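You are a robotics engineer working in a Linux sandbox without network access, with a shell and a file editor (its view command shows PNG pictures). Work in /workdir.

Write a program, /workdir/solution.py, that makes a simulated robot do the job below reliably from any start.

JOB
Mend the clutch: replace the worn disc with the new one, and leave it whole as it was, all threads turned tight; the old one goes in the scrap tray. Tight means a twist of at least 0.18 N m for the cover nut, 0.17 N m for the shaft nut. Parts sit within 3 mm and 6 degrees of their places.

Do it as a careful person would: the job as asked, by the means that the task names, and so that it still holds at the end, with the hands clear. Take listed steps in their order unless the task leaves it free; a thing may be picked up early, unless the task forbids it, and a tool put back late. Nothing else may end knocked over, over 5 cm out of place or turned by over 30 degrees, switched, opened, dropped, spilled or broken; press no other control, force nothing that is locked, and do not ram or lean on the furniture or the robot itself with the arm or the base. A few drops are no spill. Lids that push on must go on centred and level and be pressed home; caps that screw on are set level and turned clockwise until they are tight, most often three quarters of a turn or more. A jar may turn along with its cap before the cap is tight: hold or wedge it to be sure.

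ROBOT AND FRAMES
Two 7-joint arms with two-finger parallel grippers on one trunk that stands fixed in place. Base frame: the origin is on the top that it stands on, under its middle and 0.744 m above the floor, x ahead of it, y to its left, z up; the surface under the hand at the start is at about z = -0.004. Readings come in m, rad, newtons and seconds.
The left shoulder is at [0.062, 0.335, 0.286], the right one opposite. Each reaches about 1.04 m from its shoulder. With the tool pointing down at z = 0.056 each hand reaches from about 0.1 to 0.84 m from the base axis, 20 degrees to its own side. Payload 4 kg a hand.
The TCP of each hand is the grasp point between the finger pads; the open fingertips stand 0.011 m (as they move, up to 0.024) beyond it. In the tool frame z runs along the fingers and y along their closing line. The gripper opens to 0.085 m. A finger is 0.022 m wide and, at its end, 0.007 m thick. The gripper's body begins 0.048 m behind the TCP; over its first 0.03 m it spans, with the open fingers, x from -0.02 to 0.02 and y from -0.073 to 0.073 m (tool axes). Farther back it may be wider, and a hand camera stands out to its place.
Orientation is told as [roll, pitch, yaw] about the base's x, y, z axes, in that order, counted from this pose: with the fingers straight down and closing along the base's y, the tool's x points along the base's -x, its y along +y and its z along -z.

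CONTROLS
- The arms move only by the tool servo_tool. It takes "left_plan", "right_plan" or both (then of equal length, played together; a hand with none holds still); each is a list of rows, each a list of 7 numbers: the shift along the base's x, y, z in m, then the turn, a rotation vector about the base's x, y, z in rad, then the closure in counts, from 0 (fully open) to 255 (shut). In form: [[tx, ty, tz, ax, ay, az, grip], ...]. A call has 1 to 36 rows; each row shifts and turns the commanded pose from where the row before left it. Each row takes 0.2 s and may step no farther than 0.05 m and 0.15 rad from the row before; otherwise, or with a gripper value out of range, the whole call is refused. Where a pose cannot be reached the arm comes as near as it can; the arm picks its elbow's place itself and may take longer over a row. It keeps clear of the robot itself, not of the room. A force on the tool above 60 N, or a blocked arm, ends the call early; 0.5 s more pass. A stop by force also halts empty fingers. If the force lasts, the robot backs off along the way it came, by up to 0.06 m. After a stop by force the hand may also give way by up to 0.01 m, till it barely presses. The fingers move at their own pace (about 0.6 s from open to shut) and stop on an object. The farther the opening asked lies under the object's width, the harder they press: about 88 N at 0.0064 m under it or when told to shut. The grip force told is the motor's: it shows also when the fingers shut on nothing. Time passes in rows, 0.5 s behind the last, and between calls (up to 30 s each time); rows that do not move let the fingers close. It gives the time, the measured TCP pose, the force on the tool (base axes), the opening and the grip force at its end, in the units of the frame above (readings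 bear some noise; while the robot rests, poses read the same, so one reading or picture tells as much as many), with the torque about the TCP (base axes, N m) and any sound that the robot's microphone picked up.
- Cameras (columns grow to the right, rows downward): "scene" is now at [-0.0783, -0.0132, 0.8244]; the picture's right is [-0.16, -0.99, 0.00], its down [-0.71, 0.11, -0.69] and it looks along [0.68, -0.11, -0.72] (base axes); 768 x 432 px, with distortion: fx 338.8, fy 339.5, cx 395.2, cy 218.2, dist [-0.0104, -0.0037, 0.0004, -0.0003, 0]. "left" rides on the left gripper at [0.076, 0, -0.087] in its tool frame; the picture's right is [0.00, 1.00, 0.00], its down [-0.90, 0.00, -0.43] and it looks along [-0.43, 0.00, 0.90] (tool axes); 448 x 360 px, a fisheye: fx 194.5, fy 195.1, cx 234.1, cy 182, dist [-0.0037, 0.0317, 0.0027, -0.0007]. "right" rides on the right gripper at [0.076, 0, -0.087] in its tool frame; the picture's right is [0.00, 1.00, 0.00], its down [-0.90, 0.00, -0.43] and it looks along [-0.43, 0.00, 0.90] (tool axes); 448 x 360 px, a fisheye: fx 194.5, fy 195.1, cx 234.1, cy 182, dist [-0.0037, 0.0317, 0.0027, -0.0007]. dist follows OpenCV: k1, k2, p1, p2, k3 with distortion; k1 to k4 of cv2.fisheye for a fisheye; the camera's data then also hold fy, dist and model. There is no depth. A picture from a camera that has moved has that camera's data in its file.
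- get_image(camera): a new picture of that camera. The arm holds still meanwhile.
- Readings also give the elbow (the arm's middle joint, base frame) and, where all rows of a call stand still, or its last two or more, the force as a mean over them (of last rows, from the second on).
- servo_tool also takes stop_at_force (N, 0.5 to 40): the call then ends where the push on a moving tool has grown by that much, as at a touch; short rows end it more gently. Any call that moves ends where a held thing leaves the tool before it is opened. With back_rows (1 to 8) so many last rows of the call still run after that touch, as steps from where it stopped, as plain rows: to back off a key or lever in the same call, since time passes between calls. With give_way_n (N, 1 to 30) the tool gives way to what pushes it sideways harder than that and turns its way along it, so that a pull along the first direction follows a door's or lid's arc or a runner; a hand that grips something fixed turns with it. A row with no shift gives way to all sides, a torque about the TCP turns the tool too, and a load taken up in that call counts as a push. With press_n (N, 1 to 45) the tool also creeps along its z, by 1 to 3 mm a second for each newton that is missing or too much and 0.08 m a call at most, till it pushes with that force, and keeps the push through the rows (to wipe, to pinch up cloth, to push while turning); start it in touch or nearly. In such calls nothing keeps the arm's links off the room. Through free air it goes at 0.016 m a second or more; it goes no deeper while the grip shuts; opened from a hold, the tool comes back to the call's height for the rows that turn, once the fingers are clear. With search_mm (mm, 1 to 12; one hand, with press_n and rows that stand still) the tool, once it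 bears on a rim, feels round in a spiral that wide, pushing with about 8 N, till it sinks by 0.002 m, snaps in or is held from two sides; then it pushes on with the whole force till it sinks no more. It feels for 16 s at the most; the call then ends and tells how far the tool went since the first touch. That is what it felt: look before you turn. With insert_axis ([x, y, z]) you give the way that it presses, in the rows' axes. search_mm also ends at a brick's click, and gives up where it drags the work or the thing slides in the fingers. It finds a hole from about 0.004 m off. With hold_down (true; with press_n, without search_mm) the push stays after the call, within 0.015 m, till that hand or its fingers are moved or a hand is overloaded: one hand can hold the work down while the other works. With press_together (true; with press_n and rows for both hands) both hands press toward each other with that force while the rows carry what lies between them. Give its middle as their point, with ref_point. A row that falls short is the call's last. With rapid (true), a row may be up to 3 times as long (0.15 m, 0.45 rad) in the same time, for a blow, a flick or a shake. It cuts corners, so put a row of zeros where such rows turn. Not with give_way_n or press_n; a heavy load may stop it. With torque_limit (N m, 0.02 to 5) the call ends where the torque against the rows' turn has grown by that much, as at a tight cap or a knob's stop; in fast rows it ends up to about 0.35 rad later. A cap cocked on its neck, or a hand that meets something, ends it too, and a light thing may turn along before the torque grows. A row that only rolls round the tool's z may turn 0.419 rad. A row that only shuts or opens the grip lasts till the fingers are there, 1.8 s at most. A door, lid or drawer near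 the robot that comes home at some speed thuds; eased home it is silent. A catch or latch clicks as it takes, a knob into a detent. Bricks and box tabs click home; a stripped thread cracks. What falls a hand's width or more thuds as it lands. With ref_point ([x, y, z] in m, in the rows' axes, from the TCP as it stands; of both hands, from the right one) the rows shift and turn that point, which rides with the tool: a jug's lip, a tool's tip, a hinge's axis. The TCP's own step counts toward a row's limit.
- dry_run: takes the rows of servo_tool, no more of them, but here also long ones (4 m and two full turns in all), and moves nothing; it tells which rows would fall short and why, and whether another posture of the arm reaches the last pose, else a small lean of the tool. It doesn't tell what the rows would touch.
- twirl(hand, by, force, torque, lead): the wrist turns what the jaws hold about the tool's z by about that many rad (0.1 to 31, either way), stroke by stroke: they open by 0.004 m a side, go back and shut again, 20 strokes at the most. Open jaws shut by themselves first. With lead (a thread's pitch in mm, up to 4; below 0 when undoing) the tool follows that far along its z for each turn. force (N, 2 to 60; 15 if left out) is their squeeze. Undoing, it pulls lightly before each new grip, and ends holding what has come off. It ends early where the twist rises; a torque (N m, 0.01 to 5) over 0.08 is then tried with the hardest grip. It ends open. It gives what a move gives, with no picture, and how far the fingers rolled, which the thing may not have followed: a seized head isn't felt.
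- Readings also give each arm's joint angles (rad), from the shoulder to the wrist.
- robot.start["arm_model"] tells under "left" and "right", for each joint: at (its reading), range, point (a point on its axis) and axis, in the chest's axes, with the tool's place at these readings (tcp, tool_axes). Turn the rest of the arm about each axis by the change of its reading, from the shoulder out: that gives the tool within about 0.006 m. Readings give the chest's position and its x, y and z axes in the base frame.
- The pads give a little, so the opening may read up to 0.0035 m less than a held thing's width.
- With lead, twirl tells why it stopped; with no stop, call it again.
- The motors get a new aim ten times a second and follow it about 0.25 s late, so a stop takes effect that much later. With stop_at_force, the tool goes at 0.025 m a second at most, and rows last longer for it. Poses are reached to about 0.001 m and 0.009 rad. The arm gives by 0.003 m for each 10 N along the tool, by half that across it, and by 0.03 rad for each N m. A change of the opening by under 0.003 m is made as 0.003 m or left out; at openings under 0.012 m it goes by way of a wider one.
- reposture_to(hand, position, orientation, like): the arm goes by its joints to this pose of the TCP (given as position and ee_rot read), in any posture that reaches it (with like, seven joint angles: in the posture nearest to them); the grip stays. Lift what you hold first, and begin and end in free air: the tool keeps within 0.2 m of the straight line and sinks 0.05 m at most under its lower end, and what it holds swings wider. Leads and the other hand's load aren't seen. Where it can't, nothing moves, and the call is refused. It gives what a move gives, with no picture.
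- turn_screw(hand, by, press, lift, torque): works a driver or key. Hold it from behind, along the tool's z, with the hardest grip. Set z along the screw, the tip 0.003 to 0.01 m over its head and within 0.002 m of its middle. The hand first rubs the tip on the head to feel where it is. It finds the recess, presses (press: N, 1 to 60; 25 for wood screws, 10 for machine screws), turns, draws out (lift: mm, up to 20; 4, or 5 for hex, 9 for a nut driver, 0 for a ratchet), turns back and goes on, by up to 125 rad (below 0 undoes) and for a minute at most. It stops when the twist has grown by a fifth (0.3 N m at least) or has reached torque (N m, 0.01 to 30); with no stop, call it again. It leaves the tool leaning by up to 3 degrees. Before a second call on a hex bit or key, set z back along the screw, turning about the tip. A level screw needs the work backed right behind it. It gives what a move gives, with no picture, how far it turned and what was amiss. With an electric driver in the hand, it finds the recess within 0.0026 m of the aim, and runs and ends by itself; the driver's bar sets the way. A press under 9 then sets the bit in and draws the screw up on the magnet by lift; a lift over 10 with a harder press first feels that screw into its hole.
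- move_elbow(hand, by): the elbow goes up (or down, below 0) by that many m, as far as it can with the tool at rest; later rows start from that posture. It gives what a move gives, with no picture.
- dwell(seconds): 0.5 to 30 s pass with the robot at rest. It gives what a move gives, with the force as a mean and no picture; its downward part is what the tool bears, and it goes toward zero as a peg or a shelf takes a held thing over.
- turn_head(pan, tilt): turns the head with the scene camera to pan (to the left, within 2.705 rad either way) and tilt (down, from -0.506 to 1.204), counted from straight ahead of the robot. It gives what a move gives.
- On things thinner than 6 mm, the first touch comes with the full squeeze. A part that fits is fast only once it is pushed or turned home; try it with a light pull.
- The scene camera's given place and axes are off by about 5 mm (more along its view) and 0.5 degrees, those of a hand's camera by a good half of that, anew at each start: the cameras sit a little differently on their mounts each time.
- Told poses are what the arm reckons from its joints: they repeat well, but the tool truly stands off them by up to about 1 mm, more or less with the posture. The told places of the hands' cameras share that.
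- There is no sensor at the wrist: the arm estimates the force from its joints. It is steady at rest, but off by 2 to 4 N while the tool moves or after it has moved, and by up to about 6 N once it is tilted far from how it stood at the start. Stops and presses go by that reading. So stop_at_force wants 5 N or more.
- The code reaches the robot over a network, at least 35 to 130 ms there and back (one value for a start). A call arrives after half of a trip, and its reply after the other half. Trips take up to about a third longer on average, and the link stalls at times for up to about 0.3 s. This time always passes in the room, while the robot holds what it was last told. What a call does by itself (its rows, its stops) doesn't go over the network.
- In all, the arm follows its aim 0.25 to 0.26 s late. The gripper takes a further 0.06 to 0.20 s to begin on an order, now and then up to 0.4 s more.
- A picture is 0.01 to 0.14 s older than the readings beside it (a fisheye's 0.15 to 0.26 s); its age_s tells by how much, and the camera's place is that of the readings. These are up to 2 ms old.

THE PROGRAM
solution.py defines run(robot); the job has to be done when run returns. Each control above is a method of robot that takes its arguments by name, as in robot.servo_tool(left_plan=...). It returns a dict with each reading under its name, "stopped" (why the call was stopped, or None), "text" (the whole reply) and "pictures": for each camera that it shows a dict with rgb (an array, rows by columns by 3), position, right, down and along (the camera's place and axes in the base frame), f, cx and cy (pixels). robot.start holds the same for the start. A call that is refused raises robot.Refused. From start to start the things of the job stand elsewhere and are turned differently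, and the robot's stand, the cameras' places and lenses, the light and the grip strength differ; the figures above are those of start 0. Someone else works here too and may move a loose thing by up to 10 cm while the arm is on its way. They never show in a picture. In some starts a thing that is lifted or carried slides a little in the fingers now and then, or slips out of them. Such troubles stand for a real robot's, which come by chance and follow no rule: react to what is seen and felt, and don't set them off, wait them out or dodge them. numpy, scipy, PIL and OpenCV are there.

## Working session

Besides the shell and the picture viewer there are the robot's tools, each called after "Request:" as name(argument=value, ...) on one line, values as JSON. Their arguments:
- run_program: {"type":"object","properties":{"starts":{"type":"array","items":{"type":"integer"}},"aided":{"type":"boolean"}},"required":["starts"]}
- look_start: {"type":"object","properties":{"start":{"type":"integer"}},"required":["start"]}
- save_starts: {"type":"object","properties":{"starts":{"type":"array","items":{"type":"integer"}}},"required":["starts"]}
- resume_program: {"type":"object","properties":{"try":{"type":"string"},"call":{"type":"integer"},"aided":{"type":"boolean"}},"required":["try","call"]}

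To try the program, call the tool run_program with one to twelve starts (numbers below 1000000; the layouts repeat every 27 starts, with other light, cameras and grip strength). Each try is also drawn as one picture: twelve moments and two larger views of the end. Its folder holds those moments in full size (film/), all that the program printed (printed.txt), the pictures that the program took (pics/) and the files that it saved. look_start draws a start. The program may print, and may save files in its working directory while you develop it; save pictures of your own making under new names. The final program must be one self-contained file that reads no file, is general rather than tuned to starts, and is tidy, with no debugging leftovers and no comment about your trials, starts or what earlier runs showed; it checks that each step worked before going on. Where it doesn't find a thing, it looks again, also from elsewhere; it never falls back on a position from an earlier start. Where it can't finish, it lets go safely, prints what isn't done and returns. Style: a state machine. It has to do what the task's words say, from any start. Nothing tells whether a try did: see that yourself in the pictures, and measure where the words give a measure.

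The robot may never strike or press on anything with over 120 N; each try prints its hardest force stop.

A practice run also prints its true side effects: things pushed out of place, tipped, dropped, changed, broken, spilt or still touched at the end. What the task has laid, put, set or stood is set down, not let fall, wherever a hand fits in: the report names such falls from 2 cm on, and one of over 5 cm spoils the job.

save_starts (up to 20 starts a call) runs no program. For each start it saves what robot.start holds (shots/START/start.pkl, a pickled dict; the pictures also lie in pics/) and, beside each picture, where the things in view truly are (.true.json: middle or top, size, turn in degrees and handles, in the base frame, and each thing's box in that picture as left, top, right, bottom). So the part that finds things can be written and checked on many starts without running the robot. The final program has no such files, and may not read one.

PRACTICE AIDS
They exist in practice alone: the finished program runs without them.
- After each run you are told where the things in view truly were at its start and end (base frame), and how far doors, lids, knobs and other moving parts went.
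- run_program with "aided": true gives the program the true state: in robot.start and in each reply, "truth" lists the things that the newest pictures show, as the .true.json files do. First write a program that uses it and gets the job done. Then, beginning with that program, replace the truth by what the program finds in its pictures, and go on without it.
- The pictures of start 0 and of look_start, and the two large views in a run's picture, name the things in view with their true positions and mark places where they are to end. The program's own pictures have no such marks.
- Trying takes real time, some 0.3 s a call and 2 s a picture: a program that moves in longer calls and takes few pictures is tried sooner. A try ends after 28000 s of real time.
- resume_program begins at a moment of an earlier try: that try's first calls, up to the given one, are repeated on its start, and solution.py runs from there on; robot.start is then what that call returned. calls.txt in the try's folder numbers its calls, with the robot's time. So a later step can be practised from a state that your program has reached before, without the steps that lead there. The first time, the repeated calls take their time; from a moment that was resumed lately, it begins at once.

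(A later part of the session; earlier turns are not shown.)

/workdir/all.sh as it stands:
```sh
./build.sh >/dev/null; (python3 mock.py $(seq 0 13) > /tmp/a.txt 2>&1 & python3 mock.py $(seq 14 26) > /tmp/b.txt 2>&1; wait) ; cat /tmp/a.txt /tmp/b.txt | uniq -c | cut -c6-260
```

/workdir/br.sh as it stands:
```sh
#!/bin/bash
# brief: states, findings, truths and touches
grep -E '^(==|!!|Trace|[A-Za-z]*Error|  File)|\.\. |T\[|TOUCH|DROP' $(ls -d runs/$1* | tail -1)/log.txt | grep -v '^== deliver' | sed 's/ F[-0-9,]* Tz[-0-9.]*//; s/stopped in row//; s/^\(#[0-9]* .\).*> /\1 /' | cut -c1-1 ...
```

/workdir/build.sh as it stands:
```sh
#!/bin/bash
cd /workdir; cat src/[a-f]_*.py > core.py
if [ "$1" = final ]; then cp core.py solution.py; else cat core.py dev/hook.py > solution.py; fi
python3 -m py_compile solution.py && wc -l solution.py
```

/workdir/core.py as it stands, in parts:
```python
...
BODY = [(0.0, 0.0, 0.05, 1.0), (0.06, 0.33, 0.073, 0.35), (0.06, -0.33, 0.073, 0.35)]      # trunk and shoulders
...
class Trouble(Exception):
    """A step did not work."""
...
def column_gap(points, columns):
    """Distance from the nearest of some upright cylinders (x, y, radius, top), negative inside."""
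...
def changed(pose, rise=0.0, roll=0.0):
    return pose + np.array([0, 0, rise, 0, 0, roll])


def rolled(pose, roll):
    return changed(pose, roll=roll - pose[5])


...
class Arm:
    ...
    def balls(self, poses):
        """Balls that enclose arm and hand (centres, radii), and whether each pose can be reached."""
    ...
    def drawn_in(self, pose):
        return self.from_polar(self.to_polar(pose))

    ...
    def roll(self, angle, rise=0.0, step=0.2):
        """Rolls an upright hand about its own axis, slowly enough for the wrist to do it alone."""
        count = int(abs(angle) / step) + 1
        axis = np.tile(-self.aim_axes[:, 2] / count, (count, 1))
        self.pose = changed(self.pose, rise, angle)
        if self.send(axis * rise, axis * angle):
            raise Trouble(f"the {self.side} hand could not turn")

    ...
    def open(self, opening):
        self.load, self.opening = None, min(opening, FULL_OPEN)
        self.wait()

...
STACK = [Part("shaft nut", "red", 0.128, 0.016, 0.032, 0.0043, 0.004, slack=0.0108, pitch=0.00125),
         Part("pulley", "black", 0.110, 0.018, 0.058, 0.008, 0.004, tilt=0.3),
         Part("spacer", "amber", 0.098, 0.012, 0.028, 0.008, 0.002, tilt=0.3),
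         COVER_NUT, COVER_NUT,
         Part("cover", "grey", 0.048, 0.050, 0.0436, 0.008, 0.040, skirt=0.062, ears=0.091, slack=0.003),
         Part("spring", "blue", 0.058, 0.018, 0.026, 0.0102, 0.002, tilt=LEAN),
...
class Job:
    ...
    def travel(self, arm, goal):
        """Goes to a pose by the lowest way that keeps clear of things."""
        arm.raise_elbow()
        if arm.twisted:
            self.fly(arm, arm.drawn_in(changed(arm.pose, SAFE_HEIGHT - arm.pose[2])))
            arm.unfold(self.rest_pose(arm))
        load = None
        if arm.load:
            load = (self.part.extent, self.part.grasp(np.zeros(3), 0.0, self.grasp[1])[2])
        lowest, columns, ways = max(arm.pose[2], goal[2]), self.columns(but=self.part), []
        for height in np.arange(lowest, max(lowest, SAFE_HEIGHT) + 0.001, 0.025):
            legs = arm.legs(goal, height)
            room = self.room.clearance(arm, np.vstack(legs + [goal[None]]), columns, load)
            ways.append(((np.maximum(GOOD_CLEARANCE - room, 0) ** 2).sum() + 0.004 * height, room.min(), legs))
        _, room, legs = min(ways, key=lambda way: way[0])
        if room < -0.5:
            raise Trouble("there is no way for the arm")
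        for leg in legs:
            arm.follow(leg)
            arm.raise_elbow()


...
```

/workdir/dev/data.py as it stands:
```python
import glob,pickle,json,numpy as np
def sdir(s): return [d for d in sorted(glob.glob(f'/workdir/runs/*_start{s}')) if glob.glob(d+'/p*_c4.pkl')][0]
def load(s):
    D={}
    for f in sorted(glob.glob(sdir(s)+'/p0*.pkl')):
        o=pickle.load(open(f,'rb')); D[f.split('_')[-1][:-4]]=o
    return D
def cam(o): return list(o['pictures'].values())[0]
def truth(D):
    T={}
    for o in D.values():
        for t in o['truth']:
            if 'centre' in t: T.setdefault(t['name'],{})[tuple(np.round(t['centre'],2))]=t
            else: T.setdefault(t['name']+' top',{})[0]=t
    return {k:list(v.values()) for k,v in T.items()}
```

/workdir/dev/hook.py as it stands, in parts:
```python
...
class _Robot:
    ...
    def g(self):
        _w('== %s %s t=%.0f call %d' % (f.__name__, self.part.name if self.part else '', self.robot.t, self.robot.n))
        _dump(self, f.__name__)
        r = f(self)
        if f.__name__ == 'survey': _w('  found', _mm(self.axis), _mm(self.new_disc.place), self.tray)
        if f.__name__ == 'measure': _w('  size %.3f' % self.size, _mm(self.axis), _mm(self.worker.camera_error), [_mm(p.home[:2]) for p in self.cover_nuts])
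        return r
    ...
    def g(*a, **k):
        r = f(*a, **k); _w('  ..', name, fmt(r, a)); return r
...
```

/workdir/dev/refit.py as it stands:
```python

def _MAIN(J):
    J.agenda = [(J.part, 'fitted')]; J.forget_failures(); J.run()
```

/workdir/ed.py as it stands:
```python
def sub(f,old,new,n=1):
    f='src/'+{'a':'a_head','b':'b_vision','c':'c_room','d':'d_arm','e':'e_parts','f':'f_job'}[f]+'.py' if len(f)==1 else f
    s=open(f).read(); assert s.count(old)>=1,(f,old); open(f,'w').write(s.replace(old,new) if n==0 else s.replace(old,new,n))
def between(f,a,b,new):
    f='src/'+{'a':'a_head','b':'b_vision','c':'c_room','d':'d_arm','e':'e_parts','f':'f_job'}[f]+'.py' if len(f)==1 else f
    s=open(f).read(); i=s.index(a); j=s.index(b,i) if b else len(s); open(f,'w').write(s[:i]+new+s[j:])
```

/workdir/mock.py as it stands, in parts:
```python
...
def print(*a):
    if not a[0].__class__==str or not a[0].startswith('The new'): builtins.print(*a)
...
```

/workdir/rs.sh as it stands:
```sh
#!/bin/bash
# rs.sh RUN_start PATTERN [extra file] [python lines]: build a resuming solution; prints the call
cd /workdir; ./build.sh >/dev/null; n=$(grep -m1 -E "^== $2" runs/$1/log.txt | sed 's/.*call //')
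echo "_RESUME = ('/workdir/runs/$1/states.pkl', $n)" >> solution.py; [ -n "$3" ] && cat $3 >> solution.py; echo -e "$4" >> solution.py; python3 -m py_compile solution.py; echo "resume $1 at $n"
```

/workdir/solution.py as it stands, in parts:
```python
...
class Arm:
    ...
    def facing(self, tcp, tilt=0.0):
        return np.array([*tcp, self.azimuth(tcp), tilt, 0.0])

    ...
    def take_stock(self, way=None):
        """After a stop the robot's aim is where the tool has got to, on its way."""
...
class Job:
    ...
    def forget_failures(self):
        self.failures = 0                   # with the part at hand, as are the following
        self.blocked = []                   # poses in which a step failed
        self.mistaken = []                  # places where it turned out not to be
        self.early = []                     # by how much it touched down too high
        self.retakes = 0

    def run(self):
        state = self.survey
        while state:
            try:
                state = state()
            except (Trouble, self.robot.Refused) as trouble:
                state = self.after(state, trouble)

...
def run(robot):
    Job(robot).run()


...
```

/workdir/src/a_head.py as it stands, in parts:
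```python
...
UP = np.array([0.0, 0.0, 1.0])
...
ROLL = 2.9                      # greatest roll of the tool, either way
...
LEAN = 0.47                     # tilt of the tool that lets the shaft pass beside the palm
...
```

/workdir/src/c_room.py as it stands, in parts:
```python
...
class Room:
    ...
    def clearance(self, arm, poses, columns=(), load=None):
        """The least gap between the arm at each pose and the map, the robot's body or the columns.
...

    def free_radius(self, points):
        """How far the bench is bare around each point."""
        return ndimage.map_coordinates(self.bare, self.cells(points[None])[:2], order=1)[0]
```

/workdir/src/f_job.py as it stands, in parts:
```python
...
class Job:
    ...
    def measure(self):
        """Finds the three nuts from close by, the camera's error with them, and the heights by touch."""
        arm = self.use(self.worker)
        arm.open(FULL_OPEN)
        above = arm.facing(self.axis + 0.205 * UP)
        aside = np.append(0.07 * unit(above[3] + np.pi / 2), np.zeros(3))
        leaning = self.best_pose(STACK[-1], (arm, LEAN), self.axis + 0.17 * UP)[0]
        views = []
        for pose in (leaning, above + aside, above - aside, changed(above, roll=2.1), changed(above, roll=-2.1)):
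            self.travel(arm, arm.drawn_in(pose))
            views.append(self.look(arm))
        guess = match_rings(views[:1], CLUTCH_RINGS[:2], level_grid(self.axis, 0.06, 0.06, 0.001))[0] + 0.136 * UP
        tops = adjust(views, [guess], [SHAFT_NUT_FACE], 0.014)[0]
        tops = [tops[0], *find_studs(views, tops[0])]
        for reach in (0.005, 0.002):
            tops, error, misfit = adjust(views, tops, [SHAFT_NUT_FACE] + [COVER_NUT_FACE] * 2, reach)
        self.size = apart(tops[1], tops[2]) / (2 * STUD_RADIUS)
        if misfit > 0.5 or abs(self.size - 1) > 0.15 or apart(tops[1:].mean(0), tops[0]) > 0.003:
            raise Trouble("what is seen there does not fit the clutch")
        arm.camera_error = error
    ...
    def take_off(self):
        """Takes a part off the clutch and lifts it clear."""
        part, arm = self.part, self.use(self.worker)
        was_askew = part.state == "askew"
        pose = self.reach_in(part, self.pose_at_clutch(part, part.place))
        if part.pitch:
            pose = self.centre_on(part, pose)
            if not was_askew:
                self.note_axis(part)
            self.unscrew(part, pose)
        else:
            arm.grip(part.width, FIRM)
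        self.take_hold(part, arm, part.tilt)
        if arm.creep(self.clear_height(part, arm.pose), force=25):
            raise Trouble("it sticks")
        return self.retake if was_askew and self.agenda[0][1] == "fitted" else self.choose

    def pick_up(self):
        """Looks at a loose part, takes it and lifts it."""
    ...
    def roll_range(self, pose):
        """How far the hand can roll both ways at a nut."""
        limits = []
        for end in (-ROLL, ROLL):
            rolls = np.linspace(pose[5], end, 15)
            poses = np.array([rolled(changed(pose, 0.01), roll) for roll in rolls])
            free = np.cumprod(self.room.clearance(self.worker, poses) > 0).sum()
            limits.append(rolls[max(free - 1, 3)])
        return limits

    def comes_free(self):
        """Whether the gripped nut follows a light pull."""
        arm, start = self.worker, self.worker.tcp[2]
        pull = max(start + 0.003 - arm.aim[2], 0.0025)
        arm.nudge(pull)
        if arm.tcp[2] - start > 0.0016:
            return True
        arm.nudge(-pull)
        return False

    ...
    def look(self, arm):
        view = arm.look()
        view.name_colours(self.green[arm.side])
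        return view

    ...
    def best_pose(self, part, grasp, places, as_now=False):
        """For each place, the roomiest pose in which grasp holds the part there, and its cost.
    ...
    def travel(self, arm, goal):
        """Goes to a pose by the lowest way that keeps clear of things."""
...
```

```bash
cd /workdir && cat mock.py
```

```text
"""offline dry run of the whole job on the survey dataset, checked against the true things"""
import warnings; warnings.simplefilter('ignore')
import sys,os,time,pickle,traceback; sys.path.insert(0,'dev')
from data import load,cam
exec(open('core.py').read())
TT=pickle.load(open('truth.pkl','rb'))
src=open('t5.py').read(); exec(src[src.index('def Rof'):src.index('DISC=')])
class Refused(Exception): pass
class R:
    Refused=Refused
    def __init__(s):
        s.st={}; s.t=0
        for h,y in(('left',.1),('right',-.35)): s.st.update({h+'_position':[.45,y,.37],h+'_ee_rot':[0,0,0],h+'_opening':.085,h+'_finger_force':0,h+'_torque':[0,0,0],h+'_force':[0,0,0],h+'_elbow':[0,0,.7],h+'_joint angles':[0]*7})
        s.st['stopped']=None; s.st['text']=''; s.start=dict(s.st); s.touch=None
    def servo_tool(s,**k):
        h='left' if 'left_plan' in k else 'right'; P=np.array(k[h+'_plan']); assert 1<=len(P)<=36
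        p=np.array(s.st[h+'_position']); Q=Rotation.from_euler('xyz',s.st[h+'_ee_rot']); s.st['stopped']=None
        for r in P:
            assert np.linalg.norm(r[:3])<=.05,r
            z=Q.as_matrix()[:,2]; assert np.linalg.norm(r[3:6])<=(.419 if np.linalg.norm(np.cross(z,r[3:6]))<2e-3 else .15),r
            p=p+r[:3]; Q=Rotation.from_rotvec(r[3:6])*Q
            if 'stop_at_force' in k and s.touch is not None and p[2]<s.touch: p[2]=s.touch; s.st['stopped']='touch'; break
        s.t+=.5+.2*len(P)
        s.st[h+'_position']=p.tolist(); s.st[h+'_ee_rot']=Q.as_euler('xyz').tolist()
        w=.085*(1-P[-1,6]/255); part=s.J.part; pw=part and (2*part.skirt if part.on_its_head and h!=s.J.arm.side else part.width); g=part is not None and w<pw
        s.st[h+'_opening']=pw if g else w; s.st[h+'_finger_force']=50*g; s.st[h+'_torque']=[0,0,.5*g]
        arm=s.J.arms[h=='right']
        return dict(s.st)
    def reposture_to(s,hand,position,orientation,like):
        s.st[hand+'_position']=position; s.st[hand+'_ee_rot']=orientation; return dict(s.st)
    def move_elbow(s,hand,by): return dict(s.st)
def main(s,verbose):
    T=TT[s]; r=R(); J=r.J=Job(r); G=globals()
    z0=T['new disc'][0]['foot_top_z'][0]; ax=np.array([*T['shaft nut'][0]['centre'][:2],z0]); size=apart(*[t['centre'] for t in T['cover nut']][:2])/.16
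    disc=np.array([*T['new disc'][0]['centre'][:2],z0]); tray=np.array([*T['scrap tray top'][0]['top'][:2],z0])
    cache=f'/tmp/room{s}.pkl'
    if not os.path.exists(cache):
        import glob; D={}; exec(open('ds.py').read(),D)
        run=[f[5:] for f in sorted(glob.glob('runs/01[67]_*')+glob.glob('runs/020_*')) if int(f.split('start')[1])%27==s]
        if not run: return
        run=run[-1]
        pickle.dump(Room(list(D['shots'](run,want=lambda st,n:st in('survey','take_off')))[:12],((ax,.11),(disc,.065),(tray,.11))).__dict__,open(cache,'wb'))
    TR=Tray(tray,T['scrap tray'][0]['size'][0] if 'scrap tray' in T else .15,np.radians(T['scrap tray top'][0]['yaw']))
    J.room=Room.__new__(Room); J.room.__dict__=pickle.load(open(cache,'rb'))
    LP=np.vstack([leaf(t) for t in T['leaflet']])
    small=[t for k,v in T.items() for t in v if 'centre' in t and k not in('leaflet','new disc','clutch cover','belt pulley','cover nut','shaft nut','scrap tray','square mast') and max(t['size'][:2])<.12]
    from scipy.spatial import cKDTree; tree=cKDTree(LP); worst={}; cur=['']; log=[]; SP=[]
    def survey():
        for a in J.arms: a.open(FULL_OPEN); a.unfold(J.rest_pose(a))
        J.axis,J.new_disc.place,J.tray=ax.copy(),disc.copy(),TR
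        J.worker=min(J.arms,key=lambda a:apart(a.shoulder,ax)); r.touch=z0+PULLEY_TOP*size+finger_tip(.042); return J.measure
    tips=[1,1]; flips=[1]*('F' in os.environ)
    J.survey=survey; J.look=lambda a:None
    tops=np.array([ax+NUT_TOP*size*UP]+[[*t['centre'][:2],z0+COVER_NUT_TOP*size] for t in T['cover nut'][:2]])
    G.update(match_rings=lambda *a,**k:(ax,1),adjust=lambda v,p,f,re:(tops[:len(p)],np.zeros(6),.1),find_studs=lambda *a:tops[1:],fit_tray=lambda *a:TR,shows_sleeve=lambda *a:bool(flips and flips.pop()),find_ears=lambda *a:J.stud_angle,find_ear_holes=lambda v,p,a,s:a)
    J.seen_in_hand=lambda *v:J.offset; J.inspect=lambda p,*a:(p.note_turned_over() if p in J.cover_nuts and flips and flips.pop() else setattr(p,'tipped',bool(p.small and p.name in os.environ.get('T','') and tips and tips.pop())))
    G['lies_in_tray']=lambda *a:True; fh=J.feel_height
    def feel(h): r.touch=h+finger_tip(J.worker.opening); x=fh(h); r.touch=None; return x
    J.feel_height=feel
    J.comes_free=lambda:cur[0].startswith('take_off')
    sd=J.set_down
    def set_down(pose,*a):
        r.touch=pose[2]; sd(pose,*a); r.touch=None; p=J.part; SP.append((pose,p.extent))
        d=min([apart(t['centre'],pose)-max(t['size'][:2])/2 for t in small]+[9]); dl=apart(LP[LP[:,2]<.08],pose).min()
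        log.append('%s%s%.1f@%.2f,%.2f'%(p.name[:8],J.arm.side[0].upper(),pose[4],*pose[:2])+('(!%.0f)'%(1000*(min(d,dl)-p.extent)) if min(d,dl)-p.extent<.015 else ''))
    J.set_down=set_down
    def check(arm,poses):
        c,rad,ok=arm.balls(poses); g=(tree.query(c)[0]-rad).min()
        if not ok.all(): g=-1
        worst[cur[0]]=min(worst.get(cur[0],9),g)
        if verbose and g<.012:
            gg=(tree.query(c)[0]-rad); i,b=np.unravel_index(gg.argmin(),gg.shape); print('   ',arm.side,'true %.0f map %.0f'%(1000*g,1000*(J.room.gap(c)-rad)[i,b]),'row',i,'of',len(poses),'ball',b,c[i,b].round(3),poses[i].round(2))
    fo,cr=Arm.follow,Arm.creep
    def follow(a,poses): check(a,poses); return fo(a,poses)
    def creep(a,h,force=7.,**k): x=cr(a,h,force,**k); check(a,a.pose[None]); return x
    Arm.follow,Arm.creep=follow,creep
    t0=time.process_time(); st=J.survey; n=0
    try:
        while st and n<200:
            n+=1; cur[0]=st.__name__+' '+(J.part.name if J.part else '')
            if st.__name__=='choose': r.touch=None
            if verbose and st.__name__ not in('choose','deliver'): print(cur[0],int(r.t))
            try: st=st()
            except Trouble as e: st=J.after(st,e)
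    finally: Arm.follow,Arm.creep=fo,cr
    if 'C' in os.environ:
        w=J.parts[-2]
        for g in J.grasps:
            P,c=J.best_pose(w,g,tray); cc,rad,ok=g[0].balls(P)
            if c<.3: sp=J.free_spots(w); sc=J.spot_costs(w,g,sp); oc=np.min([J.spot_costs(w,h,sp) for h in J.grasps if h[0] is not g[0]],0); k=(sc+oc).argmin(); print(g[0].side,g[1],'%.3f'%c,'map %.0f true %.0f'%(1000*(J.room.gap(cc)-rad).min(),1000*(tree.query(cc)[0]-rad).min()),sp[k].round(2),sc[k].round(3),oc[k].round(3))
    if 'M' in os.environ:
        room=J.room; im=cv2.applyColorMap((room.top/.3*255).astype('uint8'),cv2.COLORMAP_JET); im[room.top==0]=(90,90,90); im[room.bare>0]=(0,0,0); im[(room.bare>0)&(room.top>0)]=(255,0,255)
        K=4; im=cv2.resize(im,None,fx=K,fy=K,interpolation=0); px=lambda p:tuple(int(c*K+K/2) for c in room.cells(np.array([p[0],p[1],0]))[1::-1])
        sp=level_grid(J.axis,.6,.7,.02).reshape(-1,3); sp=sp[room.free_radius(sp)>.035]
        for q in J.parts: q.spot0,q.spot=q.spot,None
        c=J.best_pose(J.parts[3],(J.worker,0.),sp)[1]
        for p,x in zip(sp,c):
            if x<.2: cv2.circle(im,px(p),1,(0,255,0) if x<.005 else (0,255,255) if x<.02 else (0,0,255),-1)
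        for p in LP[LP[:,2]>LP[:,2].max()-.005]: cv2.circle(im,px(p),1,(255,255,255))
        for t in small: cv2.circle(im,px(t['centre']),int(max(t['size'][:2])*50*K),(200,200,100))
        for p,rad in [(ax,.09),(disc,.045),(tray,.075)]: cv2.circle(im,px(p),int(rad*100*K),(255,255,255))
        for p,rad in SP: cv2.circle(im,px(p),int(rad*100*K),(255,100,255),2)
        cv2.imwrite(f'v/m{s}.png',im[::-1,::-1][20:-50])
    bad={k:int(1000*v) for k,v in worst.items() if v<.015}
    print(s,J.worker.side,'cpu %.0f'%(time.process_time()-t0),'min %.0f'%(1000*min(worst.values())),bad,' '.join(log) if verbose or 'L' in os.environ else [l for l in log if '!' in l]+log[7:])
import builtins
def print(*a):
    if not a[0].__class__==str or not a[0].startswith('The new'): builtins.print(*a)
for s in (map(int,sys.argv[1:]) if len(sys.argv)>1 else range(27)): main(s,'V' in os.environ)
```

```bash
cd /workdir && cp core.py /tmp/core.bak && python3 - <<'EOF'
exec(open('ed.py').read())
sub('core.py','''            raise Trouble("there is no way for the arm")''','''            P = np.vstack(legs + [goal[None]]); c, r, ok = arm.balls(P); g = (column_gap(c, BODY) - r); i, b = np.unravel_index(g.argmin(), g.shape); print(arm.side, goal.round(2), ok.all(), g.min(), P[i].round(2), b)
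            raise Trouble("there is no way for the arm")''')
EOF
python3 mock.py 25 | head -3; cp /tmp/core.bak core.py
```

```text
right [0.2  0.28 0.2  1.25 0.   0.  ] True -0.0018638400039591198 [0.2  0.28 0.2  1.25 0.   0.  ] 18
measure: there is no way for the arm
right [0.2  0.28 0.2  1.25 0.   0.  ] True -0.0018638400039591198 [0.2  0.28 0.2  1.25 0.   0.  ] 18
```

```bash
cd /workdir && python3 - <<'EOF'
exec(open('ed.py').read())
between('f','''        leaning = self.best_pose(STACK[-1]''','''            views.append(self.look(arm))
        guess''','''        ends = (above + aside, above - aside, changed(above, roll=2.1), changed(above, roll=-2.1))
        leaning = arm.drawn_in(self.best_pose(STACK[-1], (arm, LEAN), self.axis + 0.17 * UP)[0])
        views = []
        for pose in [leaning] + [self.room.as_far_as_free(arm, above, end) for end in ends]:
            self.travel(arm, pose)
''')
between('f','''        limits = []
        for end in (-ROLL''','''    def comes_free''','''        pose = changed(pose, 0.01)
        return [self.room.as_far_as_free(self.worker, pose, rolled(pose, end))[5] for end in (-ROLL, ROLL)]

''')
sub('c','''    def free_radius(''','''    def as_far_as_free(self, arm, start, end):
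        """The pose between start and end up to which the arm keeps clear of things."""
        poses = arm.drawn_in(np.linspace(start, end, 15)[3:])
        return poses[np.cumprod(self.clearance(arm, poses[1:]) > 0).sum()]

    def free_radius(''')
EOF
bash all.sh | cut -c1-90 | awk '{ if ($7<20 || NF<8 || $4!="cpu") print }'; L=1 python3 mock.py 7 21 25
```

```text
 1 1 right cpu 7 min 15 {'pick_up new disc': 14} ['worn disR0.5@0.82,-0.07']
 1 2 right cpu 13 min 10 {'pick_up new disc': 10} ['worn disR0.5@0.78,0.06', 'new discL0.8
 1 7 left cpu 2 min 6 {'park cover nut': 5} ['worn disL0.5@0.20,-0.01']
 1 15 right cpu 7 min 11 {'pick_up new disc': 10} ['worn disR0.5@0.87,-0.06', 'new discL0.
 1 18 right cpu 7 min 13 {'pick_up cover nut': 12} ['worn disR0.5@0.75,-0.12', 'new discL0
 1 20 right cpu 2 min 15 {'park cover nut': 14} ['worn disR0.5@0.82,0.02']
 1 23 right cpu 8 min 18 {} ['worn disR0.5@0.80,0.00', 'new discL0.3@0.76,0.14']
7 left cpu 2 min 6 {'park cover nut': 5} shaft nuL0.0@0.18,-0.14 pulleyL0.3@0.14,0.16 spacerL0.3@0.36,0.52 cover nuL0.0@0.14,0.08 cover nuL0.0@0.18,-0.20 coverL0.0@0.30,0.40 springL0.5@0.18,-0.25 worn disL0.5@0.20,-0.01
21 left cpu 6 min 50 {} shaft nuL0.0@0.14,0.62 pulleyL0.3@0.26,0.74 spacerL0.3@0.12,0.68 cover nuL0.0@0.18,0.68 cover nuL0.0@0.36,0.72 coverL0.0@0.30,0.60 springL0.5@0.40,0.75 worn disL0.5@0.16,-0.07
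25 right cpu 3 min 39 {} shaft nuR0.0@0.18,-0.06 pulleyR0.3@0.86,-0.34 spacerR0.3@0.24,-0.08 cover nuR0.0@0.12,-0.08 cover nuR0.0@0.34,-0.44 coverR0.0@0.40,-0.56 springR0.5@0.12,0.17 worn disR0.5@0.17,0.07
```

```bash
cd /workdir && M=1 V=1 python3 mock.py 7 | grep true | head -5; M=1 python3 mock.py 25 18 >/dev/null; python3 -c "
import cv2,numpy as np
cv2.imwrite('v/a.png',np.vstack([cv2.imread('v/m%d.png'%s) for s in (7,25)]))"
```

```text
    left true 6 map -19 row 1 of 7 ball 16 [0.345 0.043 0.276] [ 0.3   0.1   0.19 -0.79  0.   -0.06]
```

View /workdir/v/a.png

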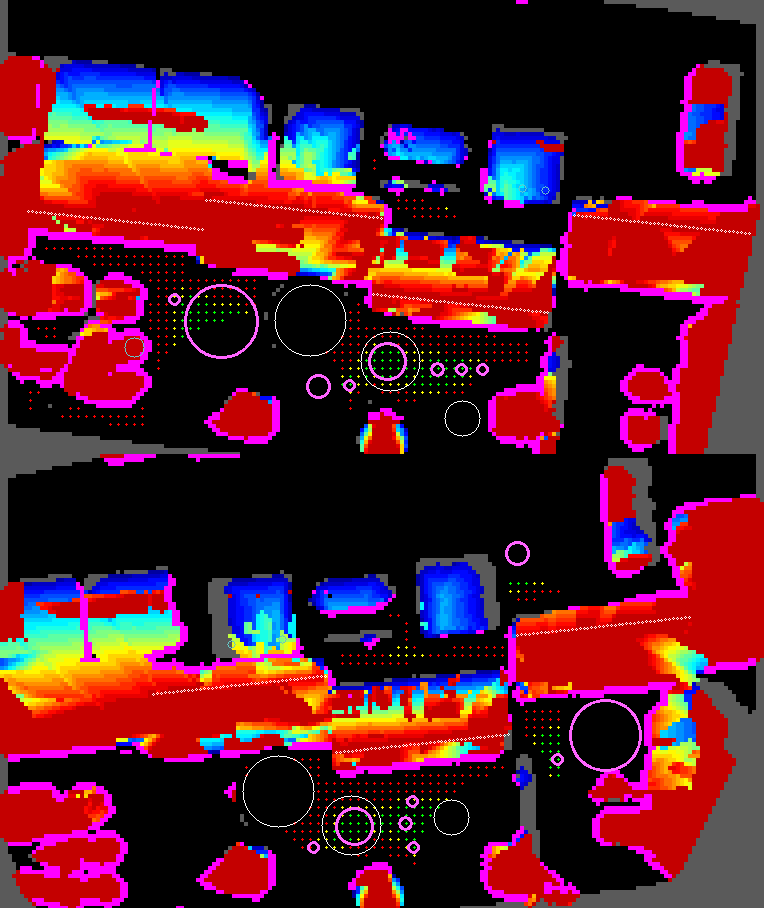

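```bash
cd /workdir && python3 - <<'EOF'
exec(open('ed.py').read())
sub('f','''            raise Trouble("it sticks")
''','''            raise Trouble("it sticks")
        if part.pitch:
            arm.roll(pose[5] - arm.pose[5])
''')
EOF
./build.sh; python3 mock.py 7; ./rs.sh 024_start61 'recover shaft nut' dev/refit.py
```

```text
1691 solution.py
7 left cpu 2 min 39 {} ['worn disL0.5@0.20,-0.01']
resume 024_start61 at 155
```

```bash
cd /workdir && cat >> solution.py <<'EOF'
def _MAIN(J):
    J.arm.pose = J.arm.facing(J.arm.tcp); J.arm.take_stock()
    J.agenda = [(J.part, 'fitted')]; J.forget_failures(); J.run()
EOF
```

```text
(no output)
```

Request:
resume_program(try="024_start61", call=155, aided=true)

```text
start 61: the program ran to its end; ended at 785 s after 277 calls; force stops 0; side effects: none; picture: runs/030_start61/film.png
truly, at the start (base frame, m): new disc middle [0.059, -0.202, 0.009], turned 127.0 degrees; clutch cover middle [0.303, 0.179, 0.071], turned -96.0 degrees; belt pulley middle [0.303, 0.179, 0.117], turned -96.0 degrees; cover nut middle [0.311, 0.259, 0.065], turned -84.0 degrees; cover nut middle [0.295, 0.1, 0.064], turned -96.0 degrees; shaft nut middle [0.303, 0.179, 0.135], turned -96.0 degrees; scrap tray top [0.201, -0.021, 0.002], turned -80.0 degrees; leaflet middle [0.406, -0.203, 0.137], turned 84.0 degrees; leaflet middle [0.522, 0.227, 0.137], turned -96.0 degrees; eyelet bar middle [0.637, -0.096, 0.008], turned 84.0 degrees
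truly, at the end (base frame, m): 
pick_up shaft nut: it is not where it was
pick_up shaft nut: it is not where it was
The new disc is in, the nuts are tight and the worn disc lies in the scrap tray.
```

```bash
cd /workdir && ./br.sh 030 1 300 | cut -c1-100 | head -90
```

```text
  .. fit_tray Tray(middle=array([ 0.19621269, -0.01743107, -0.00223542]), side=np.float64(0.14800000
== search shaft nut t=0 call 155
== pick_up shaft nut t=346 call 188
  .. route (0.021, 'left', 0.0, None)
  .. match_rings [133.4 25.1 -2.2] 0.87
  .. match_rings [125.4 29.1 -2.2] 0.95
!! pick_up shaft nut: it is not where it was
== recover shaft nut t=356 call 194
== search shaft nut t=358 call 196
== pick_up shaft nut t=411 call 229
  .. match_rings [152.4 -86.9 -2.2] 0.86
  .. match_rings [156.4 -94.9 -2.2] 0.92
!! pick_up shaft nut: it is not where it was
== recover shaft nut t=421 call 236
== search shaft nut t=425 call 238
== pick_up shaft nut t=476 call 270
  .. match_rings [202.4 97.1 -2.2] 0.79
  .. inspect [200.2 96.0 -2.2] edge 0.56
#280 l [198.9 95.0 27.0] w31.6 g37 T[201 97 -2] y-158 t180
#281 l [198.8 94.7 27.0] w31.6 g36 T[201 96 -2] y-158 t180
  .. seen_in_hand [-4.2 -0.1 29.0] offset [-4.2 0.1 29.0]
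#283 l [198.8 95.2 47.6] w31.6 g36 T[200 97 19] y-159 t180
  .. route (0.046, 'left', 0.2, '[200.0 -140.0 -2.2]')
== park shaft nut t=492 call 283
#284 l [198.8 94.5 232.8] w31.6 g36 T[200 96 204] y-158 t180
#285 l [199.2 -138.8 231.5] w31.6 g37 T[199 -140 202] y88 t179
#286 l [199.4 -138.4 231.6] w31.6 g36 T[200 -140 203] y88 t180
#287 l [199.8 -138.3 82.2] w31.6 g37 T[200 -140 53] y88 t180
#289 l [199.8 -138.3 54.6] w31.6 g36 T[200 -140 26] y88 t180
#290 l [199.7 -138.4 27.1] w31.6 g37 T[200 -140 -2] y88 t180  8: TOUCH
== pick_up shaft nut t=511 call 293
  .. route (0.001, 'left', 0.0, None)
  .. match_rings [202.1 -144.0 -2.2] 0.93
  .. inspect [200.4 -140.2 -2.2] edge 0.52
  .. centre_on [200.2 -140.0 25.3] from [200.4 -140.2 25.3]
  .. seen_in_hand [-0.7 -0.1 27.5] offset [-0.4 0.0 27.5]
#313 l [200.4 -140.1 45.2] w31.6 g37 T[200 -140 18] y88 t180
  .. route (0.0, 'left', 0.0, None)
== fit shaft nut t=534 call 313
#314 l [200.4 -141.0 330.9] w31.6 g37 T[200 -141 304] y88 t180
#315 l [303.2 178.6 331.0] w31.6 g37 T[303 179 304] y159 t180
#316 l [302.8 178.7 181.7] w31.6 g36 T[303 179 155] y159 t180
  .. seen_in_hand [-0.4 0.1 27.5] offset [-0.4 0.0 27.5]
#319 l [303.3 178.3 170.8] w31.6 g36 T[303 179 144] y159 t180
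#320 l [302.9 179.0 161.8] w31.6 g36 T[303 179 135] y159 t180  4: TOUCH
  .. roll_range [-2.9  2.9]
#322 l [303.0 178.7 162.6] w31.6 g37 T[303 179 135] y161 t180
#323 l [303.0 178.7 162.6] w31.6 g36  2: TOUCH
#325 l [303.4 179.1 161.6] w31.6 g36 T[303 179 134] y-171 t180
== tighten shaft nut t=558 call 327
  .. roll_range [-2.9  2.9]
#332 l [303.1 178.8 155.3] w31.3 g23 T[303 179 133] y-143 t180
  .. stroke 0.15
#337 l [302.9 179.0 156.3] w31.6 g22 T[303 179 132] y-116 t180
  .. stroke 0.03
#342 l [303.2 178.9 155.9] w32.0 g23 T[303 179 130] y-88 t180
  .. stroke 0.11
#347 l [302.5 179.0 156.1] w31.6 g23 T[303 179 129] y-60 t180
  .. stroke 0.08
#352 l [302.9 179.3 156.4] w31.6 g23 T[303 179 128] y-32 t180
  .. stroke -0.03
#357 l [302.7 179.1 156.8] w31.6 g22 T[303 179 127] y-5 t180
  .. stroke 0.12
#362 l [303.4 178.9 157.7] w32.0 g23 T[303 179 127] y-112 t180
  .. stroke 0.20
  .. stroke 0.26
  .. stroke 0.34
  .. stroke 0.22
  .. stroke 0.09
  .. stroke 0.11
  .. stroke 0.22
  .. stroke 0.20
  .. stroke 0.49
  .. stroke 0.48
  .. stroke 0.51
  .. stroke 0.51
  .. stroke 0.54
#426 l [303.1 178.7 167.0] w16.3 g0  5: TOUCH
  .. feel_height [0.5]
== finish shaft nut t=776 call 429
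!! The new disc is in, the nuts are tight and the worn disc lies in the scrap tray.
```

```bash
cd /workdir && for d in runs/020_* runs/023_*; do python3 - $d <<'EOF'
import sys,re
s=open(sys.argv[1]+'/log.txt').read()
def ys(h):
    out=[]
    for b in s.split('== ')[1:]:
        if b.startswith(h): out+=re.findall(r'\] y(-?\d+) t(\d+)',b)
    return out
r=[]
for n in ('cover t','pulley','spacer','spring'):
    a,b=ys('take_off '+n),ys('fit '+n)
    r.append('%s %s>%s'%(n[:6],a[0][0] if a else '-',b[-1][0]+'/'+b[-1][1] if b else '-'))
print(sys.argv[1][5:],*r)
EOF
done
```

```text
020_start31 cover  92>92/0 pulley 91>91/0 spacer 91>91/0 spring 92>92/0
020_start33 cover  90>90/0 pulley 90>- spacer 87>- spring 90>89/0
020_start35 cover  83>- pulley 83>- spacer 81>- spring ->-
020_start38 cover  88>88/0 pulley 88>89/0 spacer 88>88/0 spring 88>103/0
020_start41 cover  88>88/0 pulley 88>87/0 spacer 88>88/0 spring 88>88/0
020_start44 cover  96>95/0 pulley 96>95/0 spacer 96>96/0 spring 96>95/0
020_start46 cover  93>93/0 pulley 93>93/0 spacer 93>93/0 spring 93>93/0
020_start47 cover  89>89/0 pulley 89>88/0 spacer 90>91/0 spring 89>88/0
020_start49 cover  90>- pulley 90>- spacer 89>- spring 90>-
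020_start50 cover  88>- pulley 88>- spacer 87>- spring 87>-
020_start51 cover  94>94/0 pulley 94>95/0 spacer 94>94/0 spring 94>94/0
020_start53 cover  94>94/0 pulley 94>116/0 spacer 94>97/0 spring 94>93/0
023_start33 cover  90>- pulley 90>- spacer 90>- spring 90>-180/90
023_start35 cover  83>83/0 pulley 83>83/0 spacer 83>83/0 spring 83>79/0
023_start36 cover  92>92/0 pulley 91>92/0 spacer 91>91/0 spring 92>91/0
023_start45 cover  95>94/0 pulley 95>95/0 spacer 95>104/0 spring 95>95/0
023_start48 cover  -94>-94/0 pulley -94>-94/0 spacer -94>-93/0 spring -94>-92/0
023_start49 cover  90>90/0 pulley 90>89/0 spacer 90>88/0 spring 90>90/0
023_start50 cover  88>87/0 pulley 88>86/0 spacer 87>87/0 spring 87>88/0
023_start52 cover  -84>-84/0 pulley -84>-84/0 spacer -84>-84/0 spring -84>-85/0
```

```bash
cd /workdir && ./build.sh && rm -rf src_031 && cp -r src src_031 && df -h . | tail -1
```

```text
1691 solution.py
/dev/vda        252G  3.9G   78G   5% /
```

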